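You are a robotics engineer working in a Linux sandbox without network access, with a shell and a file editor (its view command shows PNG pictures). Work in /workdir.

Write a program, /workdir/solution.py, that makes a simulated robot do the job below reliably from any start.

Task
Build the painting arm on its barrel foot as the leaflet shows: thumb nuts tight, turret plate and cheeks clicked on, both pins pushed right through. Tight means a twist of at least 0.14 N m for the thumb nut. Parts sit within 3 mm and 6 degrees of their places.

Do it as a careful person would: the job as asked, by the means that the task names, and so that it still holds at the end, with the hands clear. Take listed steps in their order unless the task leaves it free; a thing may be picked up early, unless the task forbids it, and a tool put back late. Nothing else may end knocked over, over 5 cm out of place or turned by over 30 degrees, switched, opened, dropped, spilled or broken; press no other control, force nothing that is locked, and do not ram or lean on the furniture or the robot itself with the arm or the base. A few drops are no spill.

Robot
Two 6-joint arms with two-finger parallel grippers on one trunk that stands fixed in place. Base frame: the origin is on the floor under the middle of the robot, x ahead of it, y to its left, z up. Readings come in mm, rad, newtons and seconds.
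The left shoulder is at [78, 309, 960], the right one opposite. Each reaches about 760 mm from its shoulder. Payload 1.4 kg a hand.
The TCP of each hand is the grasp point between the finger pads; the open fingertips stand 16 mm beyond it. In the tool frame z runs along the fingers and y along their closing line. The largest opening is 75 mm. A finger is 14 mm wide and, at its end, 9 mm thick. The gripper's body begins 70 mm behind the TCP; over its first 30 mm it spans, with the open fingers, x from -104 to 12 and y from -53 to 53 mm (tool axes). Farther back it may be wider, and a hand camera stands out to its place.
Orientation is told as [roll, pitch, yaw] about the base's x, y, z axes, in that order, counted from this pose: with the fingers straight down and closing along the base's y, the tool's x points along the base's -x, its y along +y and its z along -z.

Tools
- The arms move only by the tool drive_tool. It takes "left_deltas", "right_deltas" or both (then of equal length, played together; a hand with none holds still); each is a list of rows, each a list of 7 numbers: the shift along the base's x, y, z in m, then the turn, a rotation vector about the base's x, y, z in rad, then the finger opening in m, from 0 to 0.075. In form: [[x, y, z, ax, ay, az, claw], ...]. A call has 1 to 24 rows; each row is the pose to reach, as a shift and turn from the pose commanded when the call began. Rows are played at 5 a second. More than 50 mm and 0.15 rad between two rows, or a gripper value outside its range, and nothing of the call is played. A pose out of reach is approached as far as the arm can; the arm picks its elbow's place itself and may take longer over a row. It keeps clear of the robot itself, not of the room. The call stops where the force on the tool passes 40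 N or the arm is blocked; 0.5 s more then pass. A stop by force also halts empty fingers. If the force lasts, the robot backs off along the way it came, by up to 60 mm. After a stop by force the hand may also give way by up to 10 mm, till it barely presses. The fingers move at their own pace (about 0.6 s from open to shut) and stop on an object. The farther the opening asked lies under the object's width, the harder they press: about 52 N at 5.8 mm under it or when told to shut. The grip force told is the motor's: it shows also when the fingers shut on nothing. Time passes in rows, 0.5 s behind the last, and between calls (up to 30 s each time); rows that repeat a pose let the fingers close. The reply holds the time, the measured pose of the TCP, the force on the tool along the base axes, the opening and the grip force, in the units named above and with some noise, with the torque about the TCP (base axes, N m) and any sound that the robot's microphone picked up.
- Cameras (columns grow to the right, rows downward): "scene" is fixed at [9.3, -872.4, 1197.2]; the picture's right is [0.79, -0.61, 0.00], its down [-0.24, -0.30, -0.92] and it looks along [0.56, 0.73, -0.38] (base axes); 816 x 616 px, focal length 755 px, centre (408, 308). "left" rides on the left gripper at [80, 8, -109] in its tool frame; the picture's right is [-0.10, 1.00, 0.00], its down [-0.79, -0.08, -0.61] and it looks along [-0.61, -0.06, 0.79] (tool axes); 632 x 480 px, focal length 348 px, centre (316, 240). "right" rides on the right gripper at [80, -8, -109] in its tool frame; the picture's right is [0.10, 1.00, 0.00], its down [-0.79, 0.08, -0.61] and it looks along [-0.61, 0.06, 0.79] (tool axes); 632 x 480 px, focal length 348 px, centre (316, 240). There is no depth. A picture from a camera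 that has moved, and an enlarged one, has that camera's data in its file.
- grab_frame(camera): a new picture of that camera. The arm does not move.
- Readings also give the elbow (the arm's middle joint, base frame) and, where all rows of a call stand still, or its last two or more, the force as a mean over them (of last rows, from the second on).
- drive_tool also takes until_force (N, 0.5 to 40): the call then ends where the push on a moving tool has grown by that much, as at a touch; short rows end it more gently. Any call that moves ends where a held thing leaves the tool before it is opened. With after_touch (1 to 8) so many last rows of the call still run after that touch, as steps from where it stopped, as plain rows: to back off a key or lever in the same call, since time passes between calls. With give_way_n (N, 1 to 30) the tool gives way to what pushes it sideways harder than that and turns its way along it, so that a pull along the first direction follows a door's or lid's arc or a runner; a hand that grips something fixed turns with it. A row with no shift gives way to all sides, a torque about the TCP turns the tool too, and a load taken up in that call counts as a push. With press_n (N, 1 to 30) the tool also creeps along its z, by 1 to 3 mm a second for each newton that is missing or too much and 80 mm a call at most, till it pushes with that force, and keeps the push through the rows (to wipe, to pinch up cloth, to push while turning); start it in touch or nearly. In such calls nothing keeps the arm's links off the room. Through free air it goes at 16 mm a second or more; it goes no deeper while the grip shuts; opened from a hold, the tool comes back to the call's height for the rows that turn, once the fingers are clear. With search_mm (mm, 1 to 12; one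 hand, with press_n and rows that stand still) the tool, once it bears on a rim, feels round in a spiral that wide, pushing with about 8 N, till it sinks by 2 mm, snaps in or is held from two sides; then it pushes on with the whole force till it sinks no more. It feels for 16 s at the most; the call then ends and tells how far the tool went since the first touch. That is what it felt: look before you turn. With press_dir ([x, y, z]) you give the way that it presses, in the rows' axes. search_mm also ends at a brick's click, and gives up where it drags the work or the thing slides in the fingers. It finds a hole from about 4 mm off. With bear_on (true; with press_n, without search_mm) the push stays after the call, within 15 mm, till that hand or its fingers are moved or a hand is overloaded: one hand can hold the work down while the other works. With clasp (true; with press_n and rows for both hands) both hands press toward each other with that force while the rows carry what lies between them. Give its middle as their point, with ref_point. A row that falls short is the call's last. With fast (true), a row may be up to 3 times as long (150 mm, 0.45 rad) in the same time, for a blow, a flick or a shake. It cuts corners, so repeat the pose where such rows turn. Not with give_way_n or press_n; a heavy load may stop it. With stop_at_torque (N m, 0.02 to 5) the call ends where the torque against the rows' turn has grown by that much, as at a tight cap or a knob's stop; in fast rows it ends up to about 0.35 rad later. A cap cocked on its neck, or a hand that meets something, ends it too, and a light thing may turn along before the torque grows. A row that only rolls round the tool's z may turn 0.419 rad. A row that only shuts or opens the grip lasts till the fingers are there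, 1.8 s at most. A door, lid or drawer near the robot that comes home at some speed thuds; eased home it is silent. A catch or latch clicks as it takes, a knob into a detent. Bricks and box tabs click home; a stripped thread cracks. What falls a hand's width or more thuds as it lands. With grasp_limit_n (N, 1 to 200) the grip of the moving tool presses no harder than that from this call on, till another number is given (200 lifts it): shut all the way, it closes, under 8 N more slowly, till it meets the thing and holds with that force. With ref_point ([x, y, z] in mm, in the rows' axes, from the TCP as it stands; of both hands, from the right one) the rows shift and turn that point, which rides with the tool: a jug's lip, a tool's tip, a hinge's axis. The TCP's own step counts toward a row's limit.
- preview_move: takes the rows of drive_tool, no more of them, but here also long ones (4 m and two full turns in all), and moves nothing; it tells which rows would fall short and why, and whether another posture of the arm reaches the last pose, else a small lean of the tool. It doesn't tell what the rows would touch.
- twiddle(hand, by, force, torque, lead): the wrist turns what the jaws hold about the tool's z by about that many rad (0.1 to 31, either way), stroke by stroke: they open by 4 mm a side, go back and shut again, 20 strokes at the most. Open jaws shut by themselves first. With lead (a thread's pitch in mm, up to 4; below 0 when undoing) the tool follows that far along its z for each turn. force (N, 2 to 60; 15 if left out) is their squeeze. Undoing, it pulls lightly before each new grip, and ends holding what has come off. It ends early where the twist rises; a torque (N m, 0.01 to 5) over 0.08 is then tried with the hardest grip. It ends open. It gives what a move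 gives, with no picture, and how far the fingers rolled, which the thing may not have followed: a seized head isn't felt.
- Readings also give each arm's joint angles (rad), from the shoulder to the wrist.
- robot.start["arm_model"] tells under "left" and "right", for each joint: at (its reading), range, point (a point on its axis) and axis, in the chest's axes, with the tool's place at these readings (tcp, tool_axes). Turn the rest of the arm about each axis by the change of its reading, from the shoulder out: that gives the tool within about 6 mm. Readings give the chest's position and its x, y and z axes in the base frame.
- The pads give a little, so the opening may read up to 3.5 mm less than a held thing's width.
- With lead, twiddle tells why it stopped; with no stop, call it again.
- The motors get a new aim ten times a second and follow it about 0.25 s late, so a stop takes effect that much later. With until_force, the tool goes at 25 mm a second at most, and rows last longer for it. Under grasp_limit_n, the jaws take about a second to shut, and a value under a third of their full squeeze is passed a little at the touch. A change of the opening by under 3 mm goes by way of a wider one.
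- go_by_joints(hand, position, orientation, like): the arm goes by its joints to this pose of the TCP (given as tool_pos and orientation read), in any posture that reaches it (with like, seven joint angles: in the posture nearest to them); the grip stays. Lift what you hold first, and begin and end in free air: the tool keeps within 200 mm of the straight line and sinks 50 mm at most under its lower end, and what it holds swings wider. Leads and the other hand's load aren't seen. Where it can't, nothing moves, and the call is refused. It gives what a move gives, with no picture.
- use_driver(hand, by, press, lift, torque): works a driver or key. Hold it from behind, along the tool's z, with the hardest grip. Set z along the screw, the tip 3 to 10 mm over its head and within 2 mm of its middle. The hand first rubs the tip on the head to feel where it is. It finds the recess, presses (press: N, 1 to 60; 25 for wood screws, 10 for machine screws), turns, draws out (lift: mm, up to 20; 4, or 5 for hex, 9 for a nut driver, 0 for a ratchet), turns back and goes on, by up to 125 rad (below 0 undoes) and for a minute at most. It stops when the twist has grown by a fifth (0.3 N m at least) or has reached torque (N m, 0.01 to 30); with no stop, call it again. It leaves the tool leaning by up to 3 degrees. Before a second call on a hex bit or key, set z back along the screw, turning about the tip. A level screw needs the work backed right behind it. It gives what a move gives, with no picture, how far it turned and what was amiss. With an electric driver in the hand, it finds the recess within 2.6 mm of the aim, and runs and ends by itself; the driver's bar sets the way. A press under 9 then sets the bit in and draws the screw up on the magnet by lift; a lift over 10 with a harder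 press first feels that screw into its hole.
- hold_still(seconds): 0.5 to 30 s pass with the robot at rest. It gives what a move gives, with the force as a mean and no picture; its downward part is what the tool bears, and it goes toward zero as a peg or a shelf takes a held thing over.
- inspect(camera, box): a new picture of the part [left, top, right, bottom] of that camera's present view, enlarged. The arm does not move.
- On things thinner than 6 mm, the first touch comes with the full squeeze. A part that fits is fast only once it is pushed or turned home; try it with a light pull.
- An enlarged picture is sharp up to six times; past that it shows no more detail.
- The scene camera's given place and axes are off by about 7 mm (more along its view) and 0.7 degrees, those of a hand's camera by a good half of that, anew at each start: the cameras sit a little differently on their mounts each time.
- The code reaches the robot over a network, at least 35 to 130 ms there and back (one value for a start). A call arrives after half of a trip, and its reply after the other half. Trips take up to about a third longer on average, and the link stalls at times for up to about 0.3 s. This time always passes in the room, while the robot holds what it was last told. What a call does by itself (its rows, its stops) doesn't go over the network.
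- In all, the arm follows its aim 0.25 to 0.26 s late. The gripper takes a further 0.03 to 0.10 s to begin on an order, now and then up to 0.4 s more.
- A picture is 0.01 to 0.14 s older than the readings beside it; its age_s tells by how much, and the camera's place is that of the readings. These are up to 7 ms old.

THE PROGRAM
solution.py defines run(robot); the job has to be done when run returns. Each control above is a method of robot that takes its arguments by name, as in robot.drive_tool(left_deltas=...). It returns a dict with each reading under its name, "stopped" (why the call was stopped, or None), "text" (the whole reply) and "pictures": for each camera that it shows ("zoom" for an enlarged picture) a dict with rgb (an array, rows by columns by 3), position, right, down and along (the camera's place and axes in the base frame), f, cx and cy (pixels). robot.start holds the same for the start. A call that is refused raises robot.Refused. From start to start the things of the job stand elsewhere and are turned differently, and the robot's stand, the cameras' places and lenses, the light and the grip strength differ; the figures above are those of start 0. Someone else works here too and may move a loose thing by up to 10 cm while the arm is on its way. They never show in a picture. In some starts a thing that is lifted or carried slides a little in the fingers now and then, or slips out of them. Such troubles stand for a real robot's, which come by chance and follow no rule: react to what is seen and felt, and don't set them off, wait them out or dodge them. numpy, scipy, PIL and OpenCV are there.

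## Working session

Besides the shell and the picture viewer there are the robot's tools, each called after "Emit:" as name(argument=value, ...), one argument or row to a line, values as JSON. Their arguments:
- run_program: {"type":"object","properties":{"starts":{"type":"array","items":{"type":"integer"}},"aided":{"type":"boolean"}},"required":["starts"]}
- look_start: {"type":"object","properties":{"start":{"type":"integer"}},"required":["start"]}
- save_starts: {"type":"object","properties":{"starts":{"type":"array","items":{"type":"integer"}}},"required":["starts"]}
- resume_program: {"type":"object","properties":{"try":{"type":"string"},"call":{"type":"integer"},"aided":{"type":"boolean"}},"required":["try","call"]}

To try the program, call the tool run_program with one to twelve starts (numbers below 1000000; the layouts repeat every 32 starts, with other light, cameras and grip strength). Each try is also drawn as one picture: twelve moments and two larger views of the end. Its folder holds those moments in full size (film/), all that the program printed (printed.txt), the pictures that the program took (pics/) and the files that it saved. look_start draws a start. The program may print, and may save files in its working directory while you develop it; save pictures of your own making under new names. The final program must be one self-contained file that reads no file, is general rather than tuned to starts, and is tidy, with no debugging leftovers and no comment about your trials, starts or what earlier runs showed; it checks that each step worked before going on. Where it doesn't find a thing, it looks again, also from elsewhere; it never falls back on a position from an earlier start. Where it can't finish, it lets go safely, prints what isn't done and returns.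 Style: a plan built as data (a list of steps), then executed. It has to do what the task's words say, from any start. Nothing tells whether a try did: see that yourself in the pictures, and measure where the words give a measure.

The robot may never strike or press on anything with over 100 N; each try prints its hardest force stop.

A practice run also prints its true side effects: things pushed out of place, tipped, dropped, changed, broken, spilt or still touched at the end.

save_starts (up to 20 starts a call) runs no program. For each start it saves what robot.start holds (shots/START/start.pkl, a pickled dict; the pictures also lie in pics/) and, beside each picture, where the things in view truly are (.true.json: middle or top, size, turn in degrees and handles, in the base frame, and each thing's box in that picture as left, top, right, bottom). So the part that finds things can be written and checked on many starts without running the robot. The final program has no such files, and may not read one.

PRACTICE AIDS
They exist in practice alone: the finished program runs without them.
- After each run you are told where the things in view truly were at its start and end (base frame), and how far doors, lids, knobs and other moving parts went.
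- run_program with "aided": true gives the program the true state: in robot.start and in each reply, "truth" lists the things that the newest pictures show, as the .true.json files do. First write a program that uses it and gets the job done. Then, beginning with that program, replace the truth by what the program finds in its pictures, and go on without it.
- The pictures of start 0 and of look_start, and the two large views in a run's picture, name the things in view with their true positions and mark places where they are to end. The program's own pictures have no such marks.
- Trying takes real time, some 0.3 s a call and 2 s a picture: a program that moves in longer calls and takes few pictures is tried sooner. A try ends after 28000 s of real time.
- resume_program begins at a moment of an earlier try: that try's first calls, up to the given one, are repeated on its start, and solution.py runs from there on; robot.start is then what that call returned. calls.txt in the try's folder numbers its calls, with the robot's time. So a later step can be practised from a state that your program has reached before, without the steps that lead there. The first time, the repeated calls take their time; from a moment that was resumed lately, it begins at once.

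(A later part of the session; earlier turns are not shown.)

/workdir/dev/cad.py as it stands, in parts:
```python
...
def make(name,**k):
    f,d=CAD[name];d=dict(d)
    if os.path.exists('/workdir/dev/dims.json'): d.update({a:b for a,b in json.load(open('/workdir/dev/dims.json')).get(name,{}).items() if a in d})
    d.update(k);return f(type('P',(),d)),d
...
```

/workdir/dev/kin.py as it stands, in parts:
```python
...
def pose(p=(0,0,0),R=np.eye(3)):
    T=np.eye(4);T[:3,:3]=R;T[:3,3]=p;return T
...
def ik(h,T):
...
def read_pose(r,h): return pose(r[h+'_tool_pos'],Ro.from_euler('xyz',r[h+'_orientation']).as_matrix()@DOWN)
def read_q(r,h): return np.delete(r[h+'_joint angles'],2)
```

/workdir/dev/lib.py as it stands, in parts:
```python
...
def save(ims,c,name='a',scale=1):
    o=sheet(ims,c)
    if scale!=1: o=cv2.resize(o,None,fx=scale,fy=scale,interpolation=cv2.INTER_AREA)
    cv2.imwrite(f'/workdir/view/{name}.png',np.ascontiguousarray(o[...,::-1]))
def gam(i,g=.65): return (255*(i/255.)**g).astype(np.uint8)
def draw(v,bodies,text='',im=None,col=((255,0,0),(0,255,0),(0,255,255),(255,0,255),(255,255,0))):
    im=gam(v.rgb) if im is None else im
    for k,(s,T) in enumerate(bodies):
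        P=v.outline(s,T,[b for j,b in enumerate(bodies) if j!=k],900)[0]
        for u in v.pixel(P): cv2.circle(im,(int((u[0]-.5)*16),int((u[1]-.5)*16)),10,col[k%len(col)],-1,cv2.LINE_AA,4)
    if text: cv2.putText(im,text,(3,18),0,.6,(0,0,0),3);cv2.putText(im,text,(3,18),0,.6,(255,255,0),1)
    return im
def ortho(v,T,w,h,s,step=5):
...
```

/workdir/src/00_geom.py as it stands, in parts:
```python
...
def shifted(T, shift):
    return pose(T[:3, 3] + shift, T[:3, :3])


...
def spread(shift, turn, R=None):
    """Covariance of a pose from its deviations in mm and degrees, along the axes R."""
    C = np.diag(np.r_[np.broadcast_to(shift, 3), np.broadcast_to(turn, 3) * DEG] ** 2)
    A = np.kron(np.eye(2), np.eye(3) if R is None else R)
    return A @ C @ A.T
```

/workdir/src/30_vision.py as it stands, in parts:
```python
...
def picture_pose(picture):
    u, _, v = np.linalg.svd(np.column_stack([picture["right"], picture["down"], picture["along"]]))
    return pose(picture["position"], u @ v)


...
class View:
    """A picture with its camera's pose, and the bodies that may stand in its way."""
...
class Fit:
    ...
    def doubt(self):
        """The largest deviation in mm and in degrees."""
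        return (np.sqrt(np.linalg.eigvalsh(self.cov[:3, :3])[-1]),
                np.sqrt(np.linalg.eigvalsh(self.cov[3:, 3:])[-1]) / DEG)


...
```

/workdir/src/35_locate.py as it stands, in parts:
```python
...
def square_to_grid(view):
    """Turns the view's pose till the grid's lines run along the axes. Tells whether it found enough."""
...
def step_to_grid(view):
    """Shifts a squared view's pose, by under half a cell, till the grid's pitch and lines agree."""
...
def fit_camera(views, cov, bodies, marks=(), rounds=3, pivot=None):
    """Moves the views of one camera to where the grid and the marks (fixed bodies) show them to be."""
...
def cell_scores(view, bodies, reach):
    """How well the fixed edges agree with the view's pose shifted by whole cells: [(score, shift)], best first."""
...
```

```bash
cd /workdir; cat > /tmp/r.py <<'E'
import sys;sys.path.insert(0,'dev')
from lib import *
import kin
for s in sys.argv[1:]:
  rec=pickle.load(open(f'runs/007_start{s}/rec.pkl','rb'));h='right';p0=None
  for e in rec:
    r=e['r'];x=np.array(e['rows'][-1],float);C=pose(e['cmd0'][:3,3]+x[:3],e['cmd0'][:3,:3]);T=kin.read_pose(r,h);q=kin.read_q(r,h)
    p=T[:3,3];p0=p if p0 is None else p0
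    print(f"{e['tag']:7s} t={r['time_s']:.1f}",x[:3],'moved',p-p0,'off',p-C[:3,3],'dq',((q-kin.ik(h,C))*1e3).round().astype(int),'F',r.get(h+'_mean force',r[h+'_force']),r['stopped'] or '');p0=p
  for e in rec:
    if e['tag'] in('touch','press'): print(e['r']['text'][:90],'...',e['r']['text'].split('right_elbow')[-1])
E
python /tmp/r.py 0
```

```text
still   t=77.3 [0. 0. 0.] moved [0. 0. 0.] off [ 6.3 56.3  1. ] dq [ 150  100 -171   75   32 -248] F [0.08, -0.41, 0.91] 
still   t=79.9 [0. 0. 0.] moved [-0.1  0.  -0.2] off [ 6.2 56.3  0.8] dq [ 150  100 -171   75   32 -248] F [-0.05, -0.32, 0.56] 
small0  t=80.7 [0.5 0.  0. ] moved [-0.1  0.   0. ] off [ 5.6 56.3  0.8] dq [ 151   98 -168   74   32 -248] F [-0.5, -0.8, 0.9] 
small0  t=81.5 [0.5 0.  0. ] moved [ 1.  -0.1 -0.2] off [ 6.1 56.2  0.6] dq [ 149  101 -168   73   32 -251] F [-3.9, -1.8, 0.0] 
small0  t=82.3 [1. 0. 0.] moved [ 1.4 -0.2 -0.4] off [ 6.5 56.   0.2] dq [ 148  100 -167   70   32 -250] F [-3.5, -0.5, -0.8] 
small0  t=83.1 [1. 0. 0.] moved [1.7 0.3 0.1] off [ 7.2 56.3  0.3] dq [ 148  101 -168   68   32 -252] F [-2.4, -1.7, -1.1] 
small0  t=83.8 [2. 0. 0.] moved [1.8 0.2 0. ] off [ 7.  56.5  0.3] dq [ 149  101 -168   68   33 -251] F [-2.8, -1.8, -1.4] 
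small0  t=84.7 [4. 0. 0.] moved [ 4.3 -0.2  0.3] off [ 7.3 56.3  0.6] dq [ 146  102 -171   71   33 -254] F [-3.5, -1.5, -0.3] 
small0  t=85.6 [-0.5  0.   0. ] moved [-0.4 -0.1  0. ] off [ 7.4 56.2  0.6] dq [ 146  102 -173   72   33 -255] F [-0.1, 0.5, 0.7] 
small0  t=86.4 [-0.5  0.   0. ] moved [-0.6  0.  -0.2] off [ 7.3 56.2  0.4] dq [ 145  103 -174   74   33 -255] F [1.5, 0.6, 0.7] 
small0  t=87.2 [-1.  0.  0.] moved [-2.1 -0.9 -1.6] off [ 6.2 55.3 -1.2] dq [ 147  105 -171   76   33 -254] F [2.9, 1.5, 0.2] 
small0  t=88.0 [-1.  0.  0.] moved [-1.1 -0.7  0.3] off [ 6.1 54.6 -0.9] dq [ 146  106 -170   77   33 -257] F [2.8, 0.8, 0.4] 
small0  t=88.7 [-2.  0.  0.] moved [-2.   0.2 -0.5] off [ 6.1 54.8 -1.4] dq [ 146  106 -171   77   32 -256] F [4.0, 1.4, 0.4] 
small0  t=89.6 [-4.  0.  0.] moved [-3.9  0.1  0.2] off [ 6.2 54.9 -1.2] dq [ 146  105 -169   75   32 -259] F [3.2, 1.2, 0.0] 
small1  t=90.5 [0.  0.5 0. ] moved [-0.1  0.  -0.1] off [ 6.1 54.4 -1.3] dq [ 145  105 -168   75   32 -260] F [2.9, 2.0, -1.1] 
small1  t=91.3 [0.  0.5 0. ] moved [-0.5  0.8  0.1] off [ 5.6 54.7 -1.2] dq [ 148  104 -167   75   31 -259] F [2.1, -0.2, 0.3] 
small1  t=92.1 [0. 1. 0.] moved [0.9 1.3 1.1] off [ 6.5 55.  -0.1] dq [ 148  103 -170   74   31 -259] F [-0.4, -0.9, -1.3] 
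small1  t=92.8 [0. 1. 0.] moved [-0.5  1.  -0.2] off [ 6.  55.  -0.3] dq [ 147  102 -168   73   31 -260] F [0.4, -0.1, -1.1] 
small1  t=93.6 [0. 2. 0.] moved [1.8 2.8 2.2] off [ 7.8 55.8  1.9] dq [ 147  103 -178   76   30 -261] F [-2.4, -1.4, -0.5] 
small1  t=94.5 [0. 4. 0.] moved [-0.3  3.8 -0.9] off [ 7.5 55.6  1. ] dq [ 145  105 -178   73   28 -262] F [-3.5, -2.2, -0.4] 
small1  t=95.4 [ 0.  -0.5  0. ] moved [ 0.3 -0.3 -0.1] off [ 7.8 55.8  0.9] dq [ 144  107 -179   74   28 -261] F [0.6, 0.2, 0.4] 
small1  t=96.2 [ 0.  -0.5  0. ] moved [ 0.  -0.1 -0.1] off [ 7.8 56.2  0.8] dq [ 145  108 -180   74   28 -260] F [-0.3, 0.0, 0.1] 
small1  t=97.0 [ 0. -1.  0.] moved [-1.2 -1.9 -1.2] off [ 6.6 55.3 -0.4] dq [ 145  107 -175   75   29 -258] F [1.6, 1.1, 0.0] 
small1  t=97.7 [ 0. -1.  0.] moved [-0.5 -0.4 -0.8] off [ 6.1 55.9 -1.2] dq [ 147  109 -176   76   29 -256] F [2.3, 1.2, -0.2] 
small1  t=98.5 [ 0. -2.  0.] moved [-0.9 -2.1 -0.3] off [ 5.2 55.8 -1.5] dq [ 149  107 -171   76   30 -251] F [2.6, 1.1, 0.0] 
small1  t=99.4 [ 0. -4.  0.] moved [ 0.4 -4.8  0. ] off [ 5.6 55.  -1.5] dq [ 148  104 -165   73   32 -252] F [2.9, 1.4, 0.1] 
small2  t=100.3 [0.  0.  0.5] moved [ 0.2 -0.3  0.1] off [ 5.8 54.7 -1.9] dq [ 146  105 -164   72   32 -254] F [1.8, 0.0, -0.1] 
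small2  t=101.0 [0.  0.  0.5] moved [-0.2  0.4  1.1] off [ 5.6 55.1 -1.3] dq [ 148  103 -163   70   32 -254] F [1.0, 0.5, -1.1] 
small2  t=101.8 [0. 0. 1.] moved [0.1 0.  0.1] off [ 5.7 55.1 -2.2] dq [ 148  104 -160   66   32 -254] F [1.3, 1.5, -0.4] 
small2  t=102.6 [0. 0. 1.] moved [0.5 0.5 1.2] off [ 6.2 55.6 -2. ] dq [ 148  105 -164   67   32 -254] F [0.4, 0.2, -0.3] 
small2  t=103.4 [0. 0. 2.] moved [ 0.6 -0.6  1.9] off [ 6.8 55.  -2.1] dq [ 146  106 -166   67   32 -254] F [-0.4, 0.3, -1.7] 
small2  t=104.3 [0. 0. 4.] moved [-0.4  0.6  5.1] off [ 6.4 55.6 -1. ] dq [ 148  105 -168   70   32 -254] F [-1.8, -0.5, -1.5] 
small2  t=105.2 [ 0.   0.  -0.5] moved [0.7 0.3 0.7] off [ 7.1 55.9  0.2] dq [ 148  104 -172   72   32 -254] F [1.9, 1.2, -0.6] 
small2  t=106.0 [ 0.   0.  -0.5] moved [-0.5  0.6 -0.3] off [ 6.6 56.5  0.4] dq [ 150  106 -173   74   32 -254] F [2.3, 0.4, 1.2] 
small2  t=106.7 [ 0.  0. -1.] moved [-0.3 -0.7 -1.1] off [ 6.3 55.8  0.3] dq [ 148  105 -171   76   32 -254] F [1.0, 1.0, 0.3] 
small2  t=107.5 [ 0.  0. -1.] moved [ 0.1  0.3 -0.3] off [ 6.4 56.1  1. ] dq [ 148  104 -174   78   32 -254] F [1.0, -0.1, 0.9] 
small2  t=108.3 [ 0.  0. -2.] moved [-0.4 -0.2 -1.7] off [ 6.  55.9  1.3] dq [ 148  102 -171   79   32 -254] F [-1.7, -0.8, 0.1] 
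small2  t=109.2 [ 0.  0. -4.] moved [ 0.6  0.2 -3.2] off [ 6.6 56.1  2.1] dq [ 148  100 -172   77   32 -254] F [-1.0, 1.4, 1.8] 
still   t=111.9 [0. 0. 0.] moved [-0.2  0.  -0.2] off [ 6.4 56.1  1.9] dq [ 148  100 -172   77   32 -254] F [-0.12, -0.09, 0.74] 
still   t=114.6 [0. 0. 0.] moved [  0.7   1.1 -66.4] off [ 7.1 57.2  0.5] dq [ 150   92 -166   79   32 -254] F [0.16, 0.04, 0.88] 
touch   t=116.7 [  0.   0. -40.] moved [ -0.5  -1.1 -20. ] off [ 6.6 56.1 20.5] dq [ 148   44 -175  134   32 -254] F [-1.7, 0.2, 0.7] stopped in row 7 (right hand): the force on the tool changed by as much as was asked; the commanded pose now lies on the row's line, as far along as the tool got
still   t=117.9 [0. 0. 0.] moved [0. 0. 0.] off [ 6.6 56.1 20.5] dq [ 148   44 -175  134   32 -254] F [-1.44, -0.76, 0.98] 
push    t=119.1 [ 0.  0. -2.] moved [-0.2  0.3 -0.8] off [ 6.4 56.4 21.7] dq [ 150   40 -172  134   32 -252] F [0.99, 1.16, 6.38] 
push    t=120.4 [ 0.  0. -2.] moved [ 0.  -0.3 -0.5] off [ 6.4 56.1 23.2] dq [ 148   37 -175  143   32 -254] F [-4.14, -1.72, 6.1] 
push    t=121.7 [ 0.  0. -2.] moved [ 0.2 -0.4 -0.5] off [ 6.6 55.7 24.7] dq [ 148   34 -176  147   32 -254] F [-2.9, -1.58, 9.39] 
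push    t=123.0 [ 0.  0. -2.] moved [-0.2  0.3 -0.5] off [ 6.4 56.  26.2] dq [ 148   30 -175  150   32 -254] F [-3.62, -1.53, 13.13] 
push    t=124.2 [0. 0. 4.] moved [ 0.4 -0.3  0.9] off [ 6.8 55.7 23.1] dq [ 148   37 -175  141   32 -254] F [-3.35, -1.24, 7.7] 
push    t=125.5 [0. 0. 4.] moved [0.1 0.2 1.4] off [ 6.9 55.9 20.5] dq [ 148   44 -173  132   32 -254] F [1.55, 1.31, 2.34] 
push    t=126.8 [0. 0. 4.] moved [-0.9 -0.2  1.2] off [ 6.  55.7 17.7] dq [ 148   49 -172  130   32 -254] F [0.0, 0.1, -1.27] 
push    t=128.1 [0. 0. 4.] moved [0.1 0.  4.3] off [ 6.1 55.7 18. ] dq [ 148   51 -174  132   32 -254] F [0.08, 0.03, -1.67] 
up      t=129.4 [ 0.  0. 20.] moved [-0.4 -0.8 19.7] off [ 5.7 54.9 17.7] dq [ 148   56 -177  128   32 -254] F [-0.28, -0.16, -1.41] 
press   t=132.9 [0. 0. 0.] moved [  3.4   2.2 -25.7] off [ 9.1 57.1 -8. ] dq [ 148  121 -184   77   32 -254] F [-3.28, -1.52, 4.32] 
still   t=134.1 [0. 0. 0.] moved [0. 0. 0.] off [ 9.1 57.1 -8. ] dq [ 148  121 -184   77   32 -254] F [-4.63, -2.19, 9.34] 
up      t=135.4 [ 0.  0. 20.] moved [ 1.2  0.3 12.5] off [ 10.3  57.4 -15.5] dq [ 146  135 -174   48   32 -254] F [-0.42, -0.26, -1.32] 
up      t=136.6 [ 0.  0. 20.] moved [-0.1  0.4 19.8] off [ 10.2  57.8 -15.7] dq [ 148  136 -169   41   32 -254] F [-0.29, -0.19, -0.88] 
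time_s: 116.7
left_tool_pos: [278.7, 479.7, 1000.2]
left_orientation: [0.0, 0.0, 0.0]
left ... : [253.8, -202.2, 1136.6]
right joints allow a turn about the tool's z of: [2.618, -1.571]
chest position: [-0.0, 0.0, 960.2]
chest axes: [[1.0, 0.0, 0.0], [0.0, 1.0, 0.0], [0.0, 0.0, 1.0]]
stopped in row 7 (right hand): the force on the tool changed by as much as was asked; the commanded pose now lies on the row's line, as far along as the tool got
time_s: 132.9
left_tool_pos: [278.6, 479.7, 1000.3]
left_orientation: [0.0, 0.0, 0.0]
left ... : [255.7, -198.6, 1133.3]
right joints allow a turn about the tool's z of: [2.618, -1.571]
chest position: [-0.2, 0.0, 960.2]
chest axes: [[1.0, 0.0, 0.0002], [0.0, 1.0, 0.0], [-0.0002, 0.0, 1.0]]
```

```bash
cd /workdir; python /tmp/r.py 6 | cut -c1-150 | head -58; python - <<'E'
import sys;sys.path.insert(0,'dev')
from lib import *
import kin
for s in (0,6):
  D=pickle.load(open(f'runs/007_start{s}/log.pkl','rb'))
  print([(l['tag'][:5],(l['T'][:3,3]-l['cmd'][:3,3]).round().tolist()) for l in D['log'] if not l['zoom'] and l['tag'] not in('small','touch')])
  rec=pickle.load(open(f'runs/007_start{s}/rec.pkl','rb'))
  for j in range(7): print(np.unique(np.round([e['r']['right_joint angles'][j] for e in rec[:40]],4))[:16].tolist())
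E
```

```text
still   t=75.1 [0. 0. 0.] moved [0. 0. 0.] off [ 3.6 57.4  0.6] dq [ 127  196 -358  169   23 -273] F [-3.25, -2.59, -0.42] 
still   t=77.8 [0. 0. 0.] moved [0.  0.1 0. ] off [ 3.6 57.5  0.6] dq [ 127  196 -358  169   23 -273] F [-2.89, -2.3, -0.26] 
small0  t=78.6 [0.5 0.  0. ] moved [ 0.3  0.  -1.2] off [ 3.4 57.5 -0.6] dq [ 128  200 -357  168   23 -272] F [-3.8, -2.8, 0.2] 
small0  t=79.5 [0.5 0.  0. ] moved [ 0.4 -0.5  0.3] off [ 3.3 57.  -0.3] dq [ 127  195 -353  166   23 -272] F [0.5, 0.3, 0.0] 
small0  t=80.4 [1. 0. 0.] moved [1.7 0.4 0.5] off [ 4.  57.4  0.2] dq [ 128  200 -362  170   24 -272] F [-3.4, -1.4, -0.9] 
small0  t=81.2 [1. 0. 0.] moved [-0.1 -0.6 -0.5] off [ 2.9 56.8 -0.3] dq [ 127  194 -353  165   24 -273] F [0.2, 0.4, 0.5] 
small0  t=82.1 [2. 0. 0.] moved [ 2.8  0.4 -0.1] off [ 3.7 57.2 -0.4] dq [ 128  202 -368  171   24 -275] F [-3.2, -3.4, 0.3] 
small0  t=83.1 [4. 0. 0.] moved [ 3.7 -0.4  0. ] off [ 3.4 56.8 -0.4] dq [ 127  207 -380  177   25 -276] F [-4.9, -2.9, -0.2] 
small0  t=84.1 [-0.5  0.   0. ] moved [-0.6 -0.7 -0.9] off [ 3.3 56.1 -1.3] dq [ 126  209 -377  179   25 -276] F [1.9, 0.7, 0.3] 
small0  t=85.0 [-0.5  0.   0. ] moved [-0.5 -0.3 -0.6] off [ 3.3 55.8 -1.9] dq [ 126  209 -378  181   25 -277] F [2.3, 1.4, 0.6] 
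small0  t=85.8 [-1.  0.  0.] moved [-1.4 -0.6 -1.7] off [ 2.9 55.2 -3.6] dq [ 125  212 -374  180   25 -278] F [3.4, 2.0, 0.1] 
small0  t=86.7 [-1.  0.  0.] moved [-1.4 -0.1  0.2] off [ 2.5 55.1 -3.4] dq [ 125  211 -371  180   24 -279] F [3.2, 3.2, 0.2] 
small0  t=87.6 [-2.  0.  0.] moved [-1.4  0.   0.1] off [ 3.1 55.1 -3.3] dq [ 125  207 -366  176   24 -281] F [3.3, 2.2, -0.1] 
small0  t=88.6 [-4.  0.  0.] moved [-3.9 -0.5  0.7] off [ 3.2 54.6 -2.6] dq [ 123  200 -352  171   23 -285] F [3.7, 3.1, -0.6] 
small1  t=89.6 [0.  0.5 0. ] moved [-0.7  0.3 -1. ] off [ 2.5 54.4 -3.6] dq [ 125  200 -347  166   23 -286] F [-0.7, -0.3, -0.7] 
small1  t=90.5 [0.  0.5 0. ] moved [0.9 0.3 0.8] off [ 3.4 54.2 -2.8] dq [ 124  199 -347  166   23 -287] F [-0.3, -1.0, -0.6] 
small1  t=91.3 [0. 1. 0.] moved [1.  2.8 2.3] off [ 4.4 56.  -0.5] dq [ 124  198 -356  168   22 -286] F [-4.0, -3.5, -0.8] 
small1  t=92.2 [0. 1. 0.] moved [-0.1  1.5  0.3] off [ 4.3 56.5 -0.2] dq [ 125  199 -360  167   22 -285] F [-3.1, -1.5, 0.2] 
small1  t=93.0 [0. 2. 0.] moved [-0.4  1.7  1.1] off [ 3.9 56.2  0.9] dq [ 125  201 -369  174   21 -287] F [-3.5, -2.9, -0.2] 
small1  t=94.0 [0. 4. 0.] moved [-0.3  4.3 -0.9] off [ 3.6 56.5  0. ] dq [ 123  208 -380  178   22 -287] F [-3.8, -3.4, -1.4] 
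small1  t=95.1 [ 0.  -0.5  0. ] moved [0.  0.1 0.1] off [ 3.6 57.1  0.1] dq [ 124  210 -383  179   20 -286] F [-2.8, -2.4, 0.1] 
small1  t=96.0 [ 0.  -0.5  0. ] moved [-0.1 -0.2 -0.1] off [ 3.5 57.4  0. ] dq [ 125  211 -385  180   20 -285] F [0.3, -0.6, -0.2] 
small1  t=96.8 [ 0. -1.  0.] moved [-0.7 -2.2 -1.8] off [ 2.8 56.2 -1.8] dq [ 125  211 -379  182   21 -283] F [2.5, 2.2, 0.3] 
small1  t=97.7 [ 0. -1.  0.] moved [-0.6 -1.9 -1.1] off [ 2.2 55.3 -2.9] dq [ 126  211 -374  181   21 -282] F [3.3, 2.9, 0.0] 
small1  t=98.5 [ 0. -2.  0.] moved [-0.3 -0.9  0.5] off [ 1.9 56.4 -2.4] dq [ 127  209 -372  181   22 -278] F [2.5, 3.8, -0.6] 
small1  t=99.6 [ 0. -4.  0.] moved [-0.9 -4.5 -1.4] off [ 1.  55.9 -3.8] dq [ 127  196 -340  164   23 -274] F [3.9, 3.8, 0.5] 
small2  t=100.6 [0.  0.  0.5] moved [ 0.1 -0.1  0.3] off [ 1.1 55.8 -4. ] dq [ 127  196 -340  163   23 -274] F [2.2, 2.1, -0.5] 
small2  t=101.4 [0.  0.  0.5] moved [2.1 1.7 2.7] off [ 3.2 57.5 -1.8] dq [ 129  198 -353  164   23 -274] F [-1.7, -1.6, -0.4] 
small2  t=102.4 [0. 0. 1.] moved [-0.1  0.   1.5] off [ 3.1 57.5 -1.3] dq [ 129  199 -357  165   23 -273] F [-3.3, -2.9, -0.4] 
small2  t=103.3 [0. 0. 1.] moved [ 0.1 -0.1  0.6] off [ 3.2 57.4 -1.7] dq [ 127  200 -354  164   23 -274] F [0.3, -0.7, -0.7] 
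small2  t=104.1 [0. 0. 2.] moved [-0.4 -0.2  1.3] off [ 2.8 57.2 -2.4] dq [ 129  201 -353  164   23 -274] F [-2.8, -2.1, -1.2] 
small2  t=105.1 [0. 0. 4.] moved [0.6 0.2 5.2] off [ 3.4 57.4 -1.2] dq [ 127  205 -367  169   23 -274] F [-3.2, -2.3, -0.9] 
small2  t=106.2 [ 0.   0.  -0.5] moved [0.1 0.1 0.1] off [ 3.5 57.5 -0.6] dq [ 127  205 -368  170   23 -274] F [-1.6, -2.6, -1.1] 
small2  t=107.0 [ 0.   0.  -0.5] moved [-0.3 -0.5 -0.5] off [ 3.2 57.  -0.6] dq [ 127  205 -368  172   23 -274] F [0.5, 1.2, 0.4] 
small2  t=107.9 [ 0.  0. -1.] moved [-1.1 -0.8 -1.9] off [ 2.1 56.2 -1.5] dq [ 127  202 -360  175   23 -274] F [2.9, 1.2, 0.6] 
small2  t=108.7 [ 0.  0. -1.] moved [-1.1 -0.9 -2.2] off [ 1.  55.3 -2.7] dq [ 127  199 -348  167   23 -274] F [1.2, 1.0, 0.4] 
small2  t=109.6 [ 0.  0. -2.] moved [1.  1.4 0.1] off [ 2.  56.7 -0.6] dq [ 127  198 -354  171   23 -274] F [-3.4, -1.7, -0.1] 
small2  t=110.6 [ 0.  0. -4.] moved [ 0.5 -0.6 -3.4] off [ 2.5 56.1  0. ] dq [ 127  195 -351  169   23 -274] F [2.2, 1.1, 0.4] 
still   t=113.4 [0. 0. 0.] moved [-0.1  0.  -0.1] off [ 2.4 56.1 -0.1] dq [ 127  195 -351  169   23 -274] F [0.69, 0.57, 0.53] 
still   t=116.3 [0. 0. 0.] moved [  0.2   0.3 -65.3] off [ 2.6 56.4 -0.4] dq [ 127  161 -300  152   23 -274] F [0.02, 0.17, 0.84] 
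touch   t=118.8 [  0.   0. -40.] moved [  0.2   0.3 -26.5] off [ 2.8 56.7 13.1] dq [ 127  128 -306  187   25 -274] F [-1.1, -0.2, 0.9] stopped in row 
still   t=120.0 [0. 0. 0.] moved [1.  0.5 0.2] off [ 3.8 57.2 13.3] dq [ 127  132 -311  187   25 -274] F [-2.07, -1.46, 0.8] 
push    t=121.5 [ 0.  0. -2.] moved [-0.5  0.5 -0.7] off [ 3.3 57.7 14.6] dq [ 129  130 -312  193   25 -274] F [-3.05, -2.45, 3.14] 
push    t=122.9 [ 0.  0. -2.] moved [ 0.  -0.3 -0.4] off [ 3.3 57.4 16.2] dq [ 129  126 -314  198   25 -274] F [-1.3, -1.03, 5.51] 
push    t=124.3 [ 0.  0. -2.] moved [ 0.  -0.2 -0.2] off [ 3.3 57.2 18. ] dq [ 127  120 -311  199   25 -274] F [1.83, 1.83, 9.84] 
push    t=125.8 [ 0.  0. -2.] moved [-0.1  0.1 -0.4] off [ 3.2 57.3 19.6] dq [ 129  118 -312  204   25 -274] F [-2.85, -2.15, 9.32] 
push    t=127.2 [0. 0. 4.] moved [0.1 0.3 0.8] off [ 3.3 57.6 16.4] dq [ 129  126 -312  196   25 -274] F [-2.26, -1.52, 4.35] 
push    t=128.6 [0. 0. 4.] moved [-0.2 -0.3  0.8] off [ 3.1 57.3 13.2] dq [ 129  130 -309  187   25 -274] F [-0.56, -0.19, 0.11] 
push    t=130.0 [0. 0. 4.] moved [0.5 0.  1.8] off [ 3.6 57.3 11. ] dq [ 127  138 -311  184   25 -274] F [0.72, 0.92, -0.58] 
push    t=131.4 [0. 0. 4.] moved [-0.8 -0.8  1.4] off [ 2.8 56.5  8.4] dq [ 127  142 -310  181   25 -274] F [0.1, 0.45, -1.45] 
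up      t=132.9 [ 0.  0. 20.] moved [-0.3  0.1 21. ] off [ 2.5 56.6  9.4] dq [ 127  147 -316  182   25 -274] F [0.14, 0.44, -1.36] 
press   t=136.5 [0. 0. 0.] moved [  4.5   2.3 -25.9] off [  7.   58.9 -16.5] dq [ 125  220 -353  153   25 -274] F [-3.57, -2.69, 4.1] 
still   t=137.8 [0. 0. 0.] moved [0.1 0.  0. ] off [  7.1  58.9 -16.5] dq [ 125  220 -353  153   25 -274] F [-3.89, -2.41, 9.53] 
up      t=139.2 [ 0.  0. 20.] moved [ 1.6  1.  10.3] off [  8.7  59.9 -26.2] dq [ 125  241 -348  124   25 -274] F [0.41, 0.53, -1.52] 
up      t=140.4 [ 0.  0. 20.] moved [ 0.5  0.3 20.3] off [  9.2  60.2 -25.9] dq [ 125  242 -348  119   25 -274] F [0.03, 0.5, -1.57] 
time_s: 118.8
left_tool_pos: [279.6, 479.9, 999.6]
left_orientation: [0.004, 0.002, -0.002 ... : [261.3, -147.9, 1081.2]
[('scene', [-1.0, 0.0, 1.0]), ('forea', [-1.0, -2.0, 1.0]), ('forea', [-0.0, 1.0, -2.0]), ('forea', [-0.0, 1.0, -2.0]), ('shoul', [-1.0, -1.0, 1.0]), ('shoul', [0.0, -0.0, -0.0]), ('shoul', [-0.0, -1.0, -1.0]), ('elbow', [6.0, 33.0, -1.0]), ('elbow', [17.0, 44.0, -2.0]), ('elbow', [5.0, 56.0, -2.0]), ('self', [8.0, 55.0, 2.0]), ('self', [7.0, 54.0, 3.0]), ('self', [6.0, 55.0, 2.0]), ('self', [6.0, 55.0, 2.0]), ('self', [6.0, 55.0, 2.0]), ('grip', [6.0, 55.0, -0.0]), ('grip', [6.0, 56.0, 1.0]), ('grip', [6.0, 55.0, 0.0]), ('grip', [6.0, 56.0, -1.0]), ('grip', [6.0, 56.0, -0.0]), ('grip', [6.0, 57.0, -0.0]), ('grip', [6.0, 56.0, -0.0]), ('grip', [6.0, 56.0, -1.0]), ('grip', [7.0, 56.0, 1.0]), ('grip', [6.0, 55.0, -1.0]), ('grip', [7.0, 56.0, -0.0])]
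[0.469, 0.471, 0.473, 0.475, 0.476, 0.478, 0.48, 0.482, 0.483, 0.487, 0.49, 0.492, 0.494]
[0.721, 0.723, 0.726, 0.728, 0.73, 0.731, 0.733, 0.735, 0.738, 0.742, 0.744, 0.745, 0.747, 0.754, 0.757, 0.759]
[0.0]
[1.23, 1.232, 1.234, 1.243, 1.25, 1.258, 1.26, 1.262, 1.264, 1.265, 1.267, 1.269, 1.271, 1.276, 1.278, 1.279]
[0.73, 0.935, 0.937, 0.939, 0.941, 0.942, 0.946, 0.948, 0.953, 0.955, 0.96, 0.962, 0.963]
[1.569]
[-0.428, -0.426, -0.424, -0.422, -0.421, -0.419, -0.417, -0.415, -0.41]
[('scene', [-0.0, 0.0, -0.0]), ('shoul', [-2.0, 0.0, 1.0]), ('shoul', [-1.0, -1.0, -1.0]), ('shoul', [-0.0, -1.0, -1.0]), ('elbow', [10.0, 33.0, -1.0]), ('elbow', [17.0, 47.0, -1.0]), ('elbow', [3.0, 56.0, -1.0]), ('self', [4.0, 56.0, -3.0]), ('self', [4.0, 56.0, -2.0]), ('self', [4.0, 56.0, -1.0]), ('self', [4.0, 56.0, -1.0]), ('self', [4.0, 56.0, -1.0]), ('grip', [2.0, 56.0, -2.0]), ('grip', [4.0, 56.0, -0.0]), ('grip', [4.0, 56.0, -1.0]), ('grip', [2.0, 56.0, -1.0]), ('grip', [2.0, 56.0, -2.0]), ('grip', [2.0, 57.0, -1.0]), ('grip', [3.0, 56.0, -0.0]), ('grip', [3.0, 56.0, -1.0]), ('grip', [3.0, 56.0, -0.0]), ('grip', [3.0, 56.0, -1.0]), ('grip', [2.0, 56.0, -2.0])]
[0.648, 0.649, 0.651, 0.653, 0.654, 0.656, 0.658, 0.66, 0.661, 0.665, 0.667, 0.668, 0.67]
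[0.997, 0.998, 1.0, 1.002, 1.004, 1.005, 1.009, 1.011, 1.016, 1.021, 1.025, 1.026, 1.028, 1.031, 1.033, 1.037]
[0.0]
[0.71, 0.716, 0.719, 0.731, 0.737, 0.742, 0.747, 0.752, 0.757, 0.761, 0.764, 0.766, 0.768, 0.777, 0.78, 0.782]
[0.927, 1.147, 1.15, 1.152, 1.154, 1.155, 1.157, 1.159, 1.164, 1.166, 1.168, 1.169, 1.171, 1.175, 1.178, 1.182]
[1.6, 1.602]
[-0.255, -0.253, -0.25, -0.248, -0.246, -0.244, -0.243, -0.241]
```

```bash
cd /workdir; cat > /tmp/z.py <<'E'
import sys;sys.path.insert(0,'dev')
from lib import *
ims=[]
L=pickle.load(open(f'runs/{sys.argv[1]}/log.pkl','rb'))['log']
for k,l in enumerate(L):
    if l['zoom'] and l['tag'] in sys.argv[4:]:
        i=gam(l['pic']['rgb']).copy();cv2.putText(i,f'{k} {l["tag"]} {l["w"]}',(3,24),0,.8,(255,0,0),2);ims.append(i)
save(ims,int(sys.argv[2]),scale=float(sys.argv[3]))
E
python /tmp/z.py 007_start0 4 .6 grip
```

```text
(no output)
```

View /workdir/view/a.png

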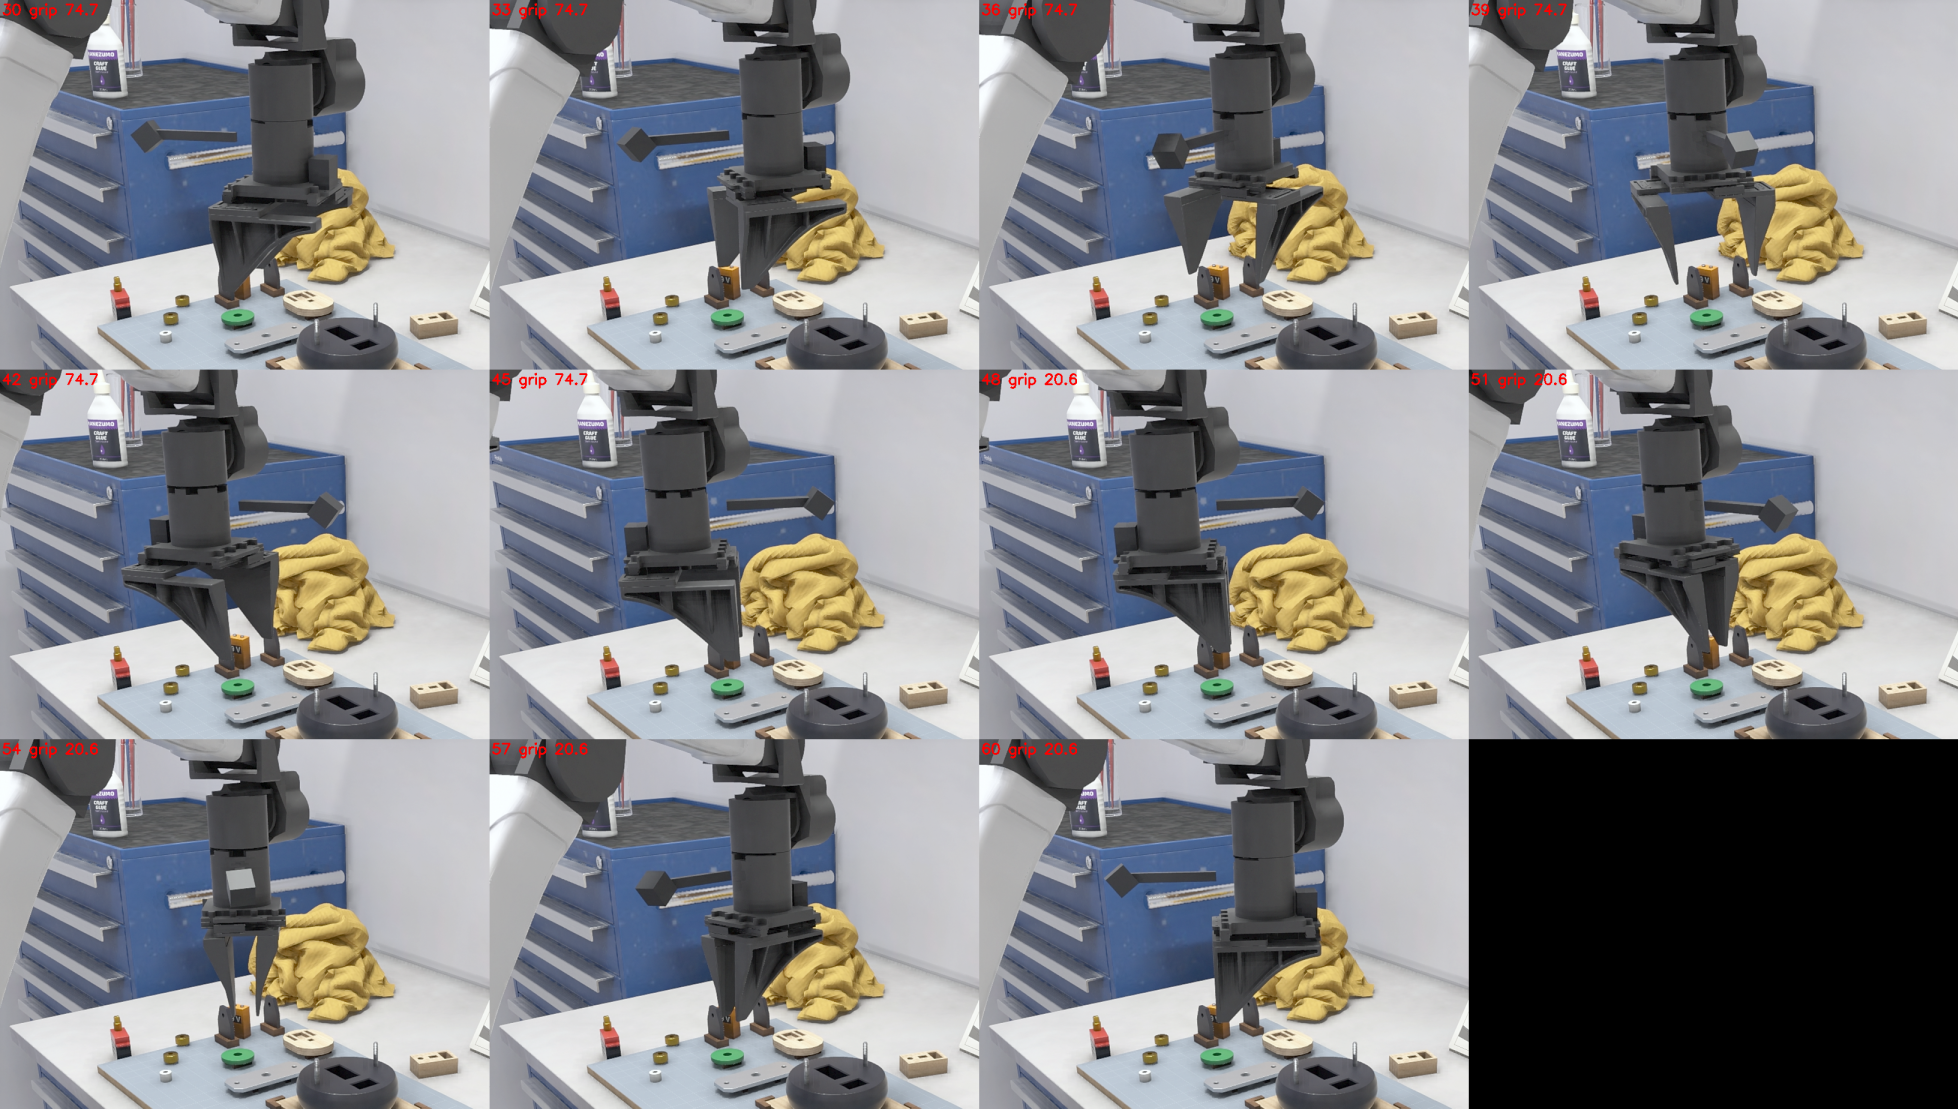

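```bash
cd /workdir; cat > dev/loc2.py <<'E'
from cad import *
W=[(make('mat')[0],pose()),(make('barrel')[0],pose())]
for r in sys.argv[1:]:
    D=pickle.load(open(f'runs/{r}/log.pkl','rb'));T=None;O=D['O'];t0=time.time();o=[]
    S=[l for l in D['log'] if l['cam']=='scene'][:6];vs=[View(l['pic'],shifted(picture_pose(l['pic']),-O)) for l in S];T0=vs[0].T.copy()
    f=fit_camera(vs[:1],spread(10,.9),W,W,rounds=5);print('scene',gap(T0,vs[0].T),f.score,f.doubt())
    for v in vs: v.T=vs[0].T
    f=fit_camera(vs,spread(.5,.05),W,W,rounds=3);print('scene',gap(T0,vs[0].T),f.score,f.doubt())
    for k,l in enumerate(D['log']):
        if l['cam']=='scene': l['Tm']=vs[0].T;continue
        v=View(l['pic'],shifted(picture_pose(l['pic']),-O));p0=v.eye.copy()
        if not l['zoom']:
            T=None
            if square_to_grid(v):
                step_to_grid(v);f=fit_camera([v],spread(1.5,.4),W)
                s=cell_scores(v,W,1);v.T=shifted(v.T,s[0][1])
                if f.support>25 and f.score>.3: T=v.T
                o.append(f'{k}:{(v.eye-p0).round().astype(int).tolist()} {f.score:.2f} {s[0][0]:.0f}/{s[1][0]:.0f}')
        elif T is not None:
            v.T=T;u=View(D['log'][k-1]['pic'],T);f=fit_camera([u,v],spread(.3,.1),W,rounds=2);T=v.T;D['log'][k-1]['Tm']=T
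        l['Tm']=T
    print(r,time.time()-t0,' | '.join(o))
    pickle.dump(D,open(f'runs/{r}/log.pkl','wb'))
save([draw(v,W) for v in vs],3,scale=.8)
E
python dev/loc2.py 007_start6 007_start0
```

```text
scene [-5.38 -9.53 -1.55  0.    0.01 -0.01] 0.44206677339328565 (np.float64(1.0370864728932219), np.float64(0.07487331686724599))
scene [-5.66 -9.78 -1.59  0.    0.01 -0.01] 0.4069496411084144 (np.float64(0.2710087096372734), np.float64(0.019473070766293833))
007_start6 11.110714673995972 6:[-8, 5, 7] 0.73 146/35 | 8:[-9, -7, 4] 0.68 115/57 | 10:[2, -7, 5] 0.68 123/65 | 12:[5, -3, 7] 0.72 166/94 | 14:[5, -4, 7] 0.72 167/97 | 16:[5, -5, 7] 0.73 170/97 | 18:[-8, -6, 4] 0.68 195/70 | 19:[-8, -6, 3] 0.67 168/60 | 20:[-8, -6, 4] 0.67 117/61 | 21:[-7, -6, 4] 0.66 110/57 | 22:[-7, -6, 4] 0.66 106/53 | 23:[-10, 5, 6] 0.69 210/60 | 26:[-11, -2, 5] 0.68 180/76 | 29:[-9, -6, 4] 0.68 182/66 | 32:[-4, -9, 4] 0.65 145/56 | 35:[3, -7, 6] 0.64 190/55 | 38:[6, -3, 7] 0.70 190/108 | 41:[5, -2, 8] 0.71 214/113 | 44:[0, -7, 5] 0.64 205/56 | 47:[-6, -7, 4] 0.69 127/54 | 50:[-10, -4, 4] 0.65 163/63 | 53:[-11, 1, 5] 0.68 228/65 | 56:[-6, -9, 3] 0.69 188/50 | 57:[-7, -7, 3] 0.70 199/51 | 58:[-7, -8, 3] 0.68 194/46 | 59:[-6, -9, 2] 0.69 192/45 | 60:[-6, -9, 2] 0.69 188/51 | 61:[-6, -9, 3] 0.69 194/48 | 62:[-6, -9, 3] 0.69 187/49 | 63:[-7, -7, 2] 0.69 181/54 | 64:[-7, -7, 2] 0.70 191/53 | 65:[-7, -7, 3] 0.69 183/49 | 66:[-7, -7, 3] 0.69 199/52 | 67:[-7, -7, 2] 0.70 188/45 | 68:[-7, -8, 3] 0.69 185/46 | 69:[-7, -8, 3] 0.71 149/40 | 70:[-7, -8, 3] 0.71 146/41 | 71:[-6, -8, 3] 0.71 146/40 | 72:[-6, -8, 4] 0.71 146/41 | 73:[-6, -8, 4] 0.72 145/40 | 74:[-6, -8, 4] 0.72 143/41 | 75:[-7, -8, 3] 0.71 147/41 | 76:[-7, -9, 3] 0.72 147/40 | 77:[-7, -8, 2] 0.70 142/43 | 78:[-7, -8, 2] 0.71 148/44 | 79:[-7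, -8, 4] 0.71 149/44
scene [-9.5  -6.09  9.51  0.01  0.01  0.01] 0.451937458832804 (np.float64(1.2196771274482059), np.float64(0.06028640968103808))
scene [-9.77 -6.18  9.8   0.    0.01  0.01] 0.4009906831493939 (np.float64(0.30952246269389627), np.float64(0.016818297507559882))
007_start0 14.585843801498413 6:[5, 13, -7] 0.00 25/16 | 8:[1, 5, -6] 0.76 109/33 | 10:[2, 2, -4] 0.73 116/28 | 12:[4, 2, -7] 0.80 102/24 | 14:[2, 0, -2] 0.75 133/56 | 16:[4, -2, -4] 0.75 92/51 | 18:[5, 0, -6] 0.75 172/85 | 20:[5, -1, -6] 0.75 172/87 | 22:[5, -2, -6] 0.75 169/88 | 24:[2, -3, -2] 0.67 183/71 | 25:[2, -2, -2] 0.69 176/67 | 26:[2, -3, -2] 0.70 161/71 | 27:[2, -3, -2] 0.70 157/62 | 28:[2, -2, -2] 0.71 176/64 | 29:[2, 1, -7] 0.72 202/59 | 32:[2, 0, -4] 0.71 211/79 | 35:[2, -2, -2] 0.72 196/79 | 38:[3, -4, -1] 0.71 191/58 | 41:[5, -4, -4] 0.69 226/74 | 44:[5, -2, -6] 0.74 193/114 | 47:[5, -2, -6] 0.75 194/116 | 50:[6, -3, -2] 0.64 180/50 | 53:[2, -2, -1] 0.68 180/57 | 56:[2, 0, -3] 0.71 165/88 | 59:[1, 1, -5] 0.74 207/80 | 62:[3, -3, -2] 0.74 192/53 | 63:[2, -1, -2] 0.73 193/51 | 64:[2, -1, -2] 0.74 195/58 | 65:[2, -2, -2] 0.73 183/52 | 66:[2, -3, -3] 0.73 177/47 | 67:[2, -3, -2] 0.73 196/56 | 68:[2, -3, -2] 0.74 194/52 | 69:[2, -1, -3] 0.74 193/49 | 70:[2, -1, -2] 0.74 183/50 | 71:[2, -1, -3] 0.74 191/48 | 72:[2, -2, -3] 0.74 202/54 | 73:[2, -2, -2] 0.73 199/52 | 74:[2, -2, -2] 0.73 201/50 | 75:[2, -2, -2] 0.76 162/39 | 76:[2, -2, -2] 0.76 139/41 | 77:[2, -2, -2] 0.77 136/41 | 78:[2, -2, -1] 0.74 141/42 | 79:[2, -2, -1] 0.77 136/41 | 80:[3, -2, -1] 0.75 150/47 | 81:[2, -1, -1] 0.77 135/42 | 82:[2, -1, -2] 0.77 138/39 | 83:[2, -2, -3] 0.74 152/42 | 84:[2, -2, -3] 0.75 158/42 | 85:[2, -2, -1] 0.75 146/48
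```

View /workdir/view/a.png

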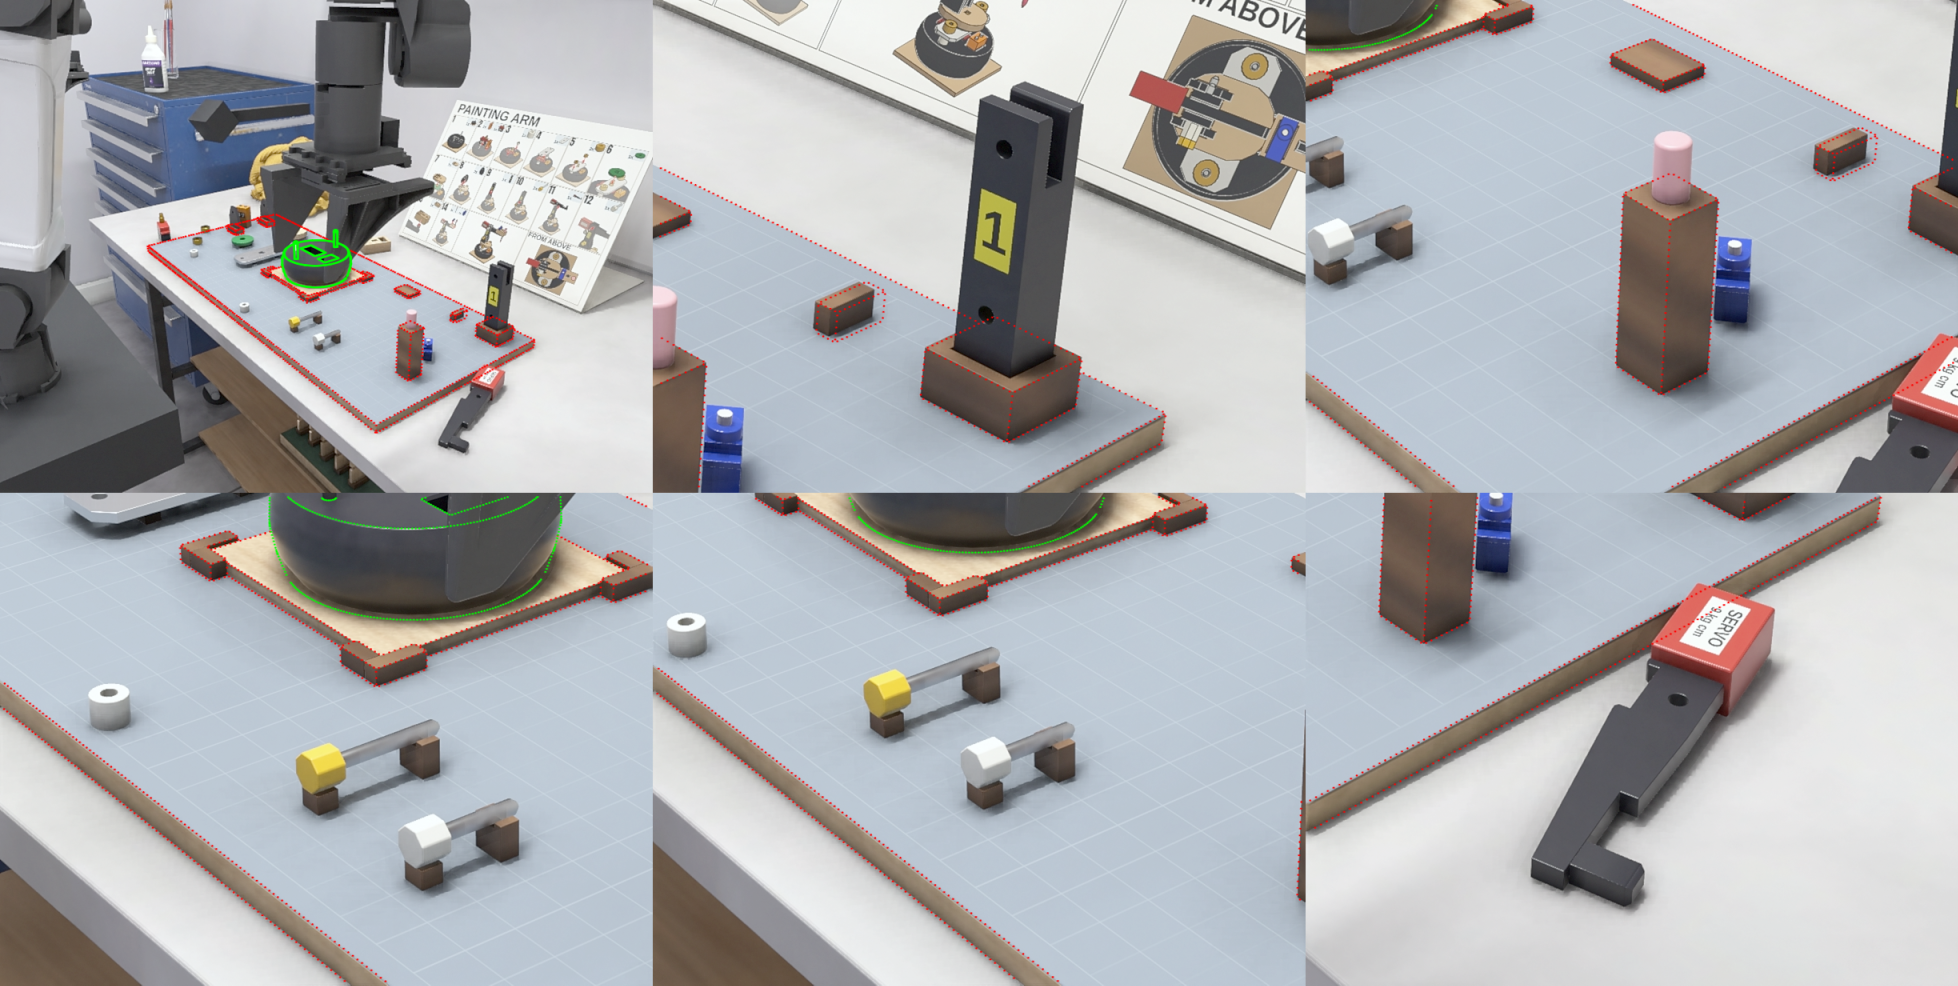

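```bash
cd /workdir; cat > /tmp/o.py <<'E'
import sys;sys.path.insert(0,'dev')
from lib import *
D=pickle.load(open('runs/007_start0/log.pkl','rb'));L=D['log'];O=D['O']
t=[t for t in D['things'] if t['name']=='forearm'][0]
c=vec(*t['centre'])-O;R=rz((t['yaw']+180)*DEG)@ry(-.053)
T=pose([c[0],c[1],-12+12],R)
ims=[ortho(View(L[k]['pic'],L[k]['Tm']),T,170,56,10) for k in(9,11)]
save(ims,1)
E
python /tmp/o.py
```

```text
(no output)
```

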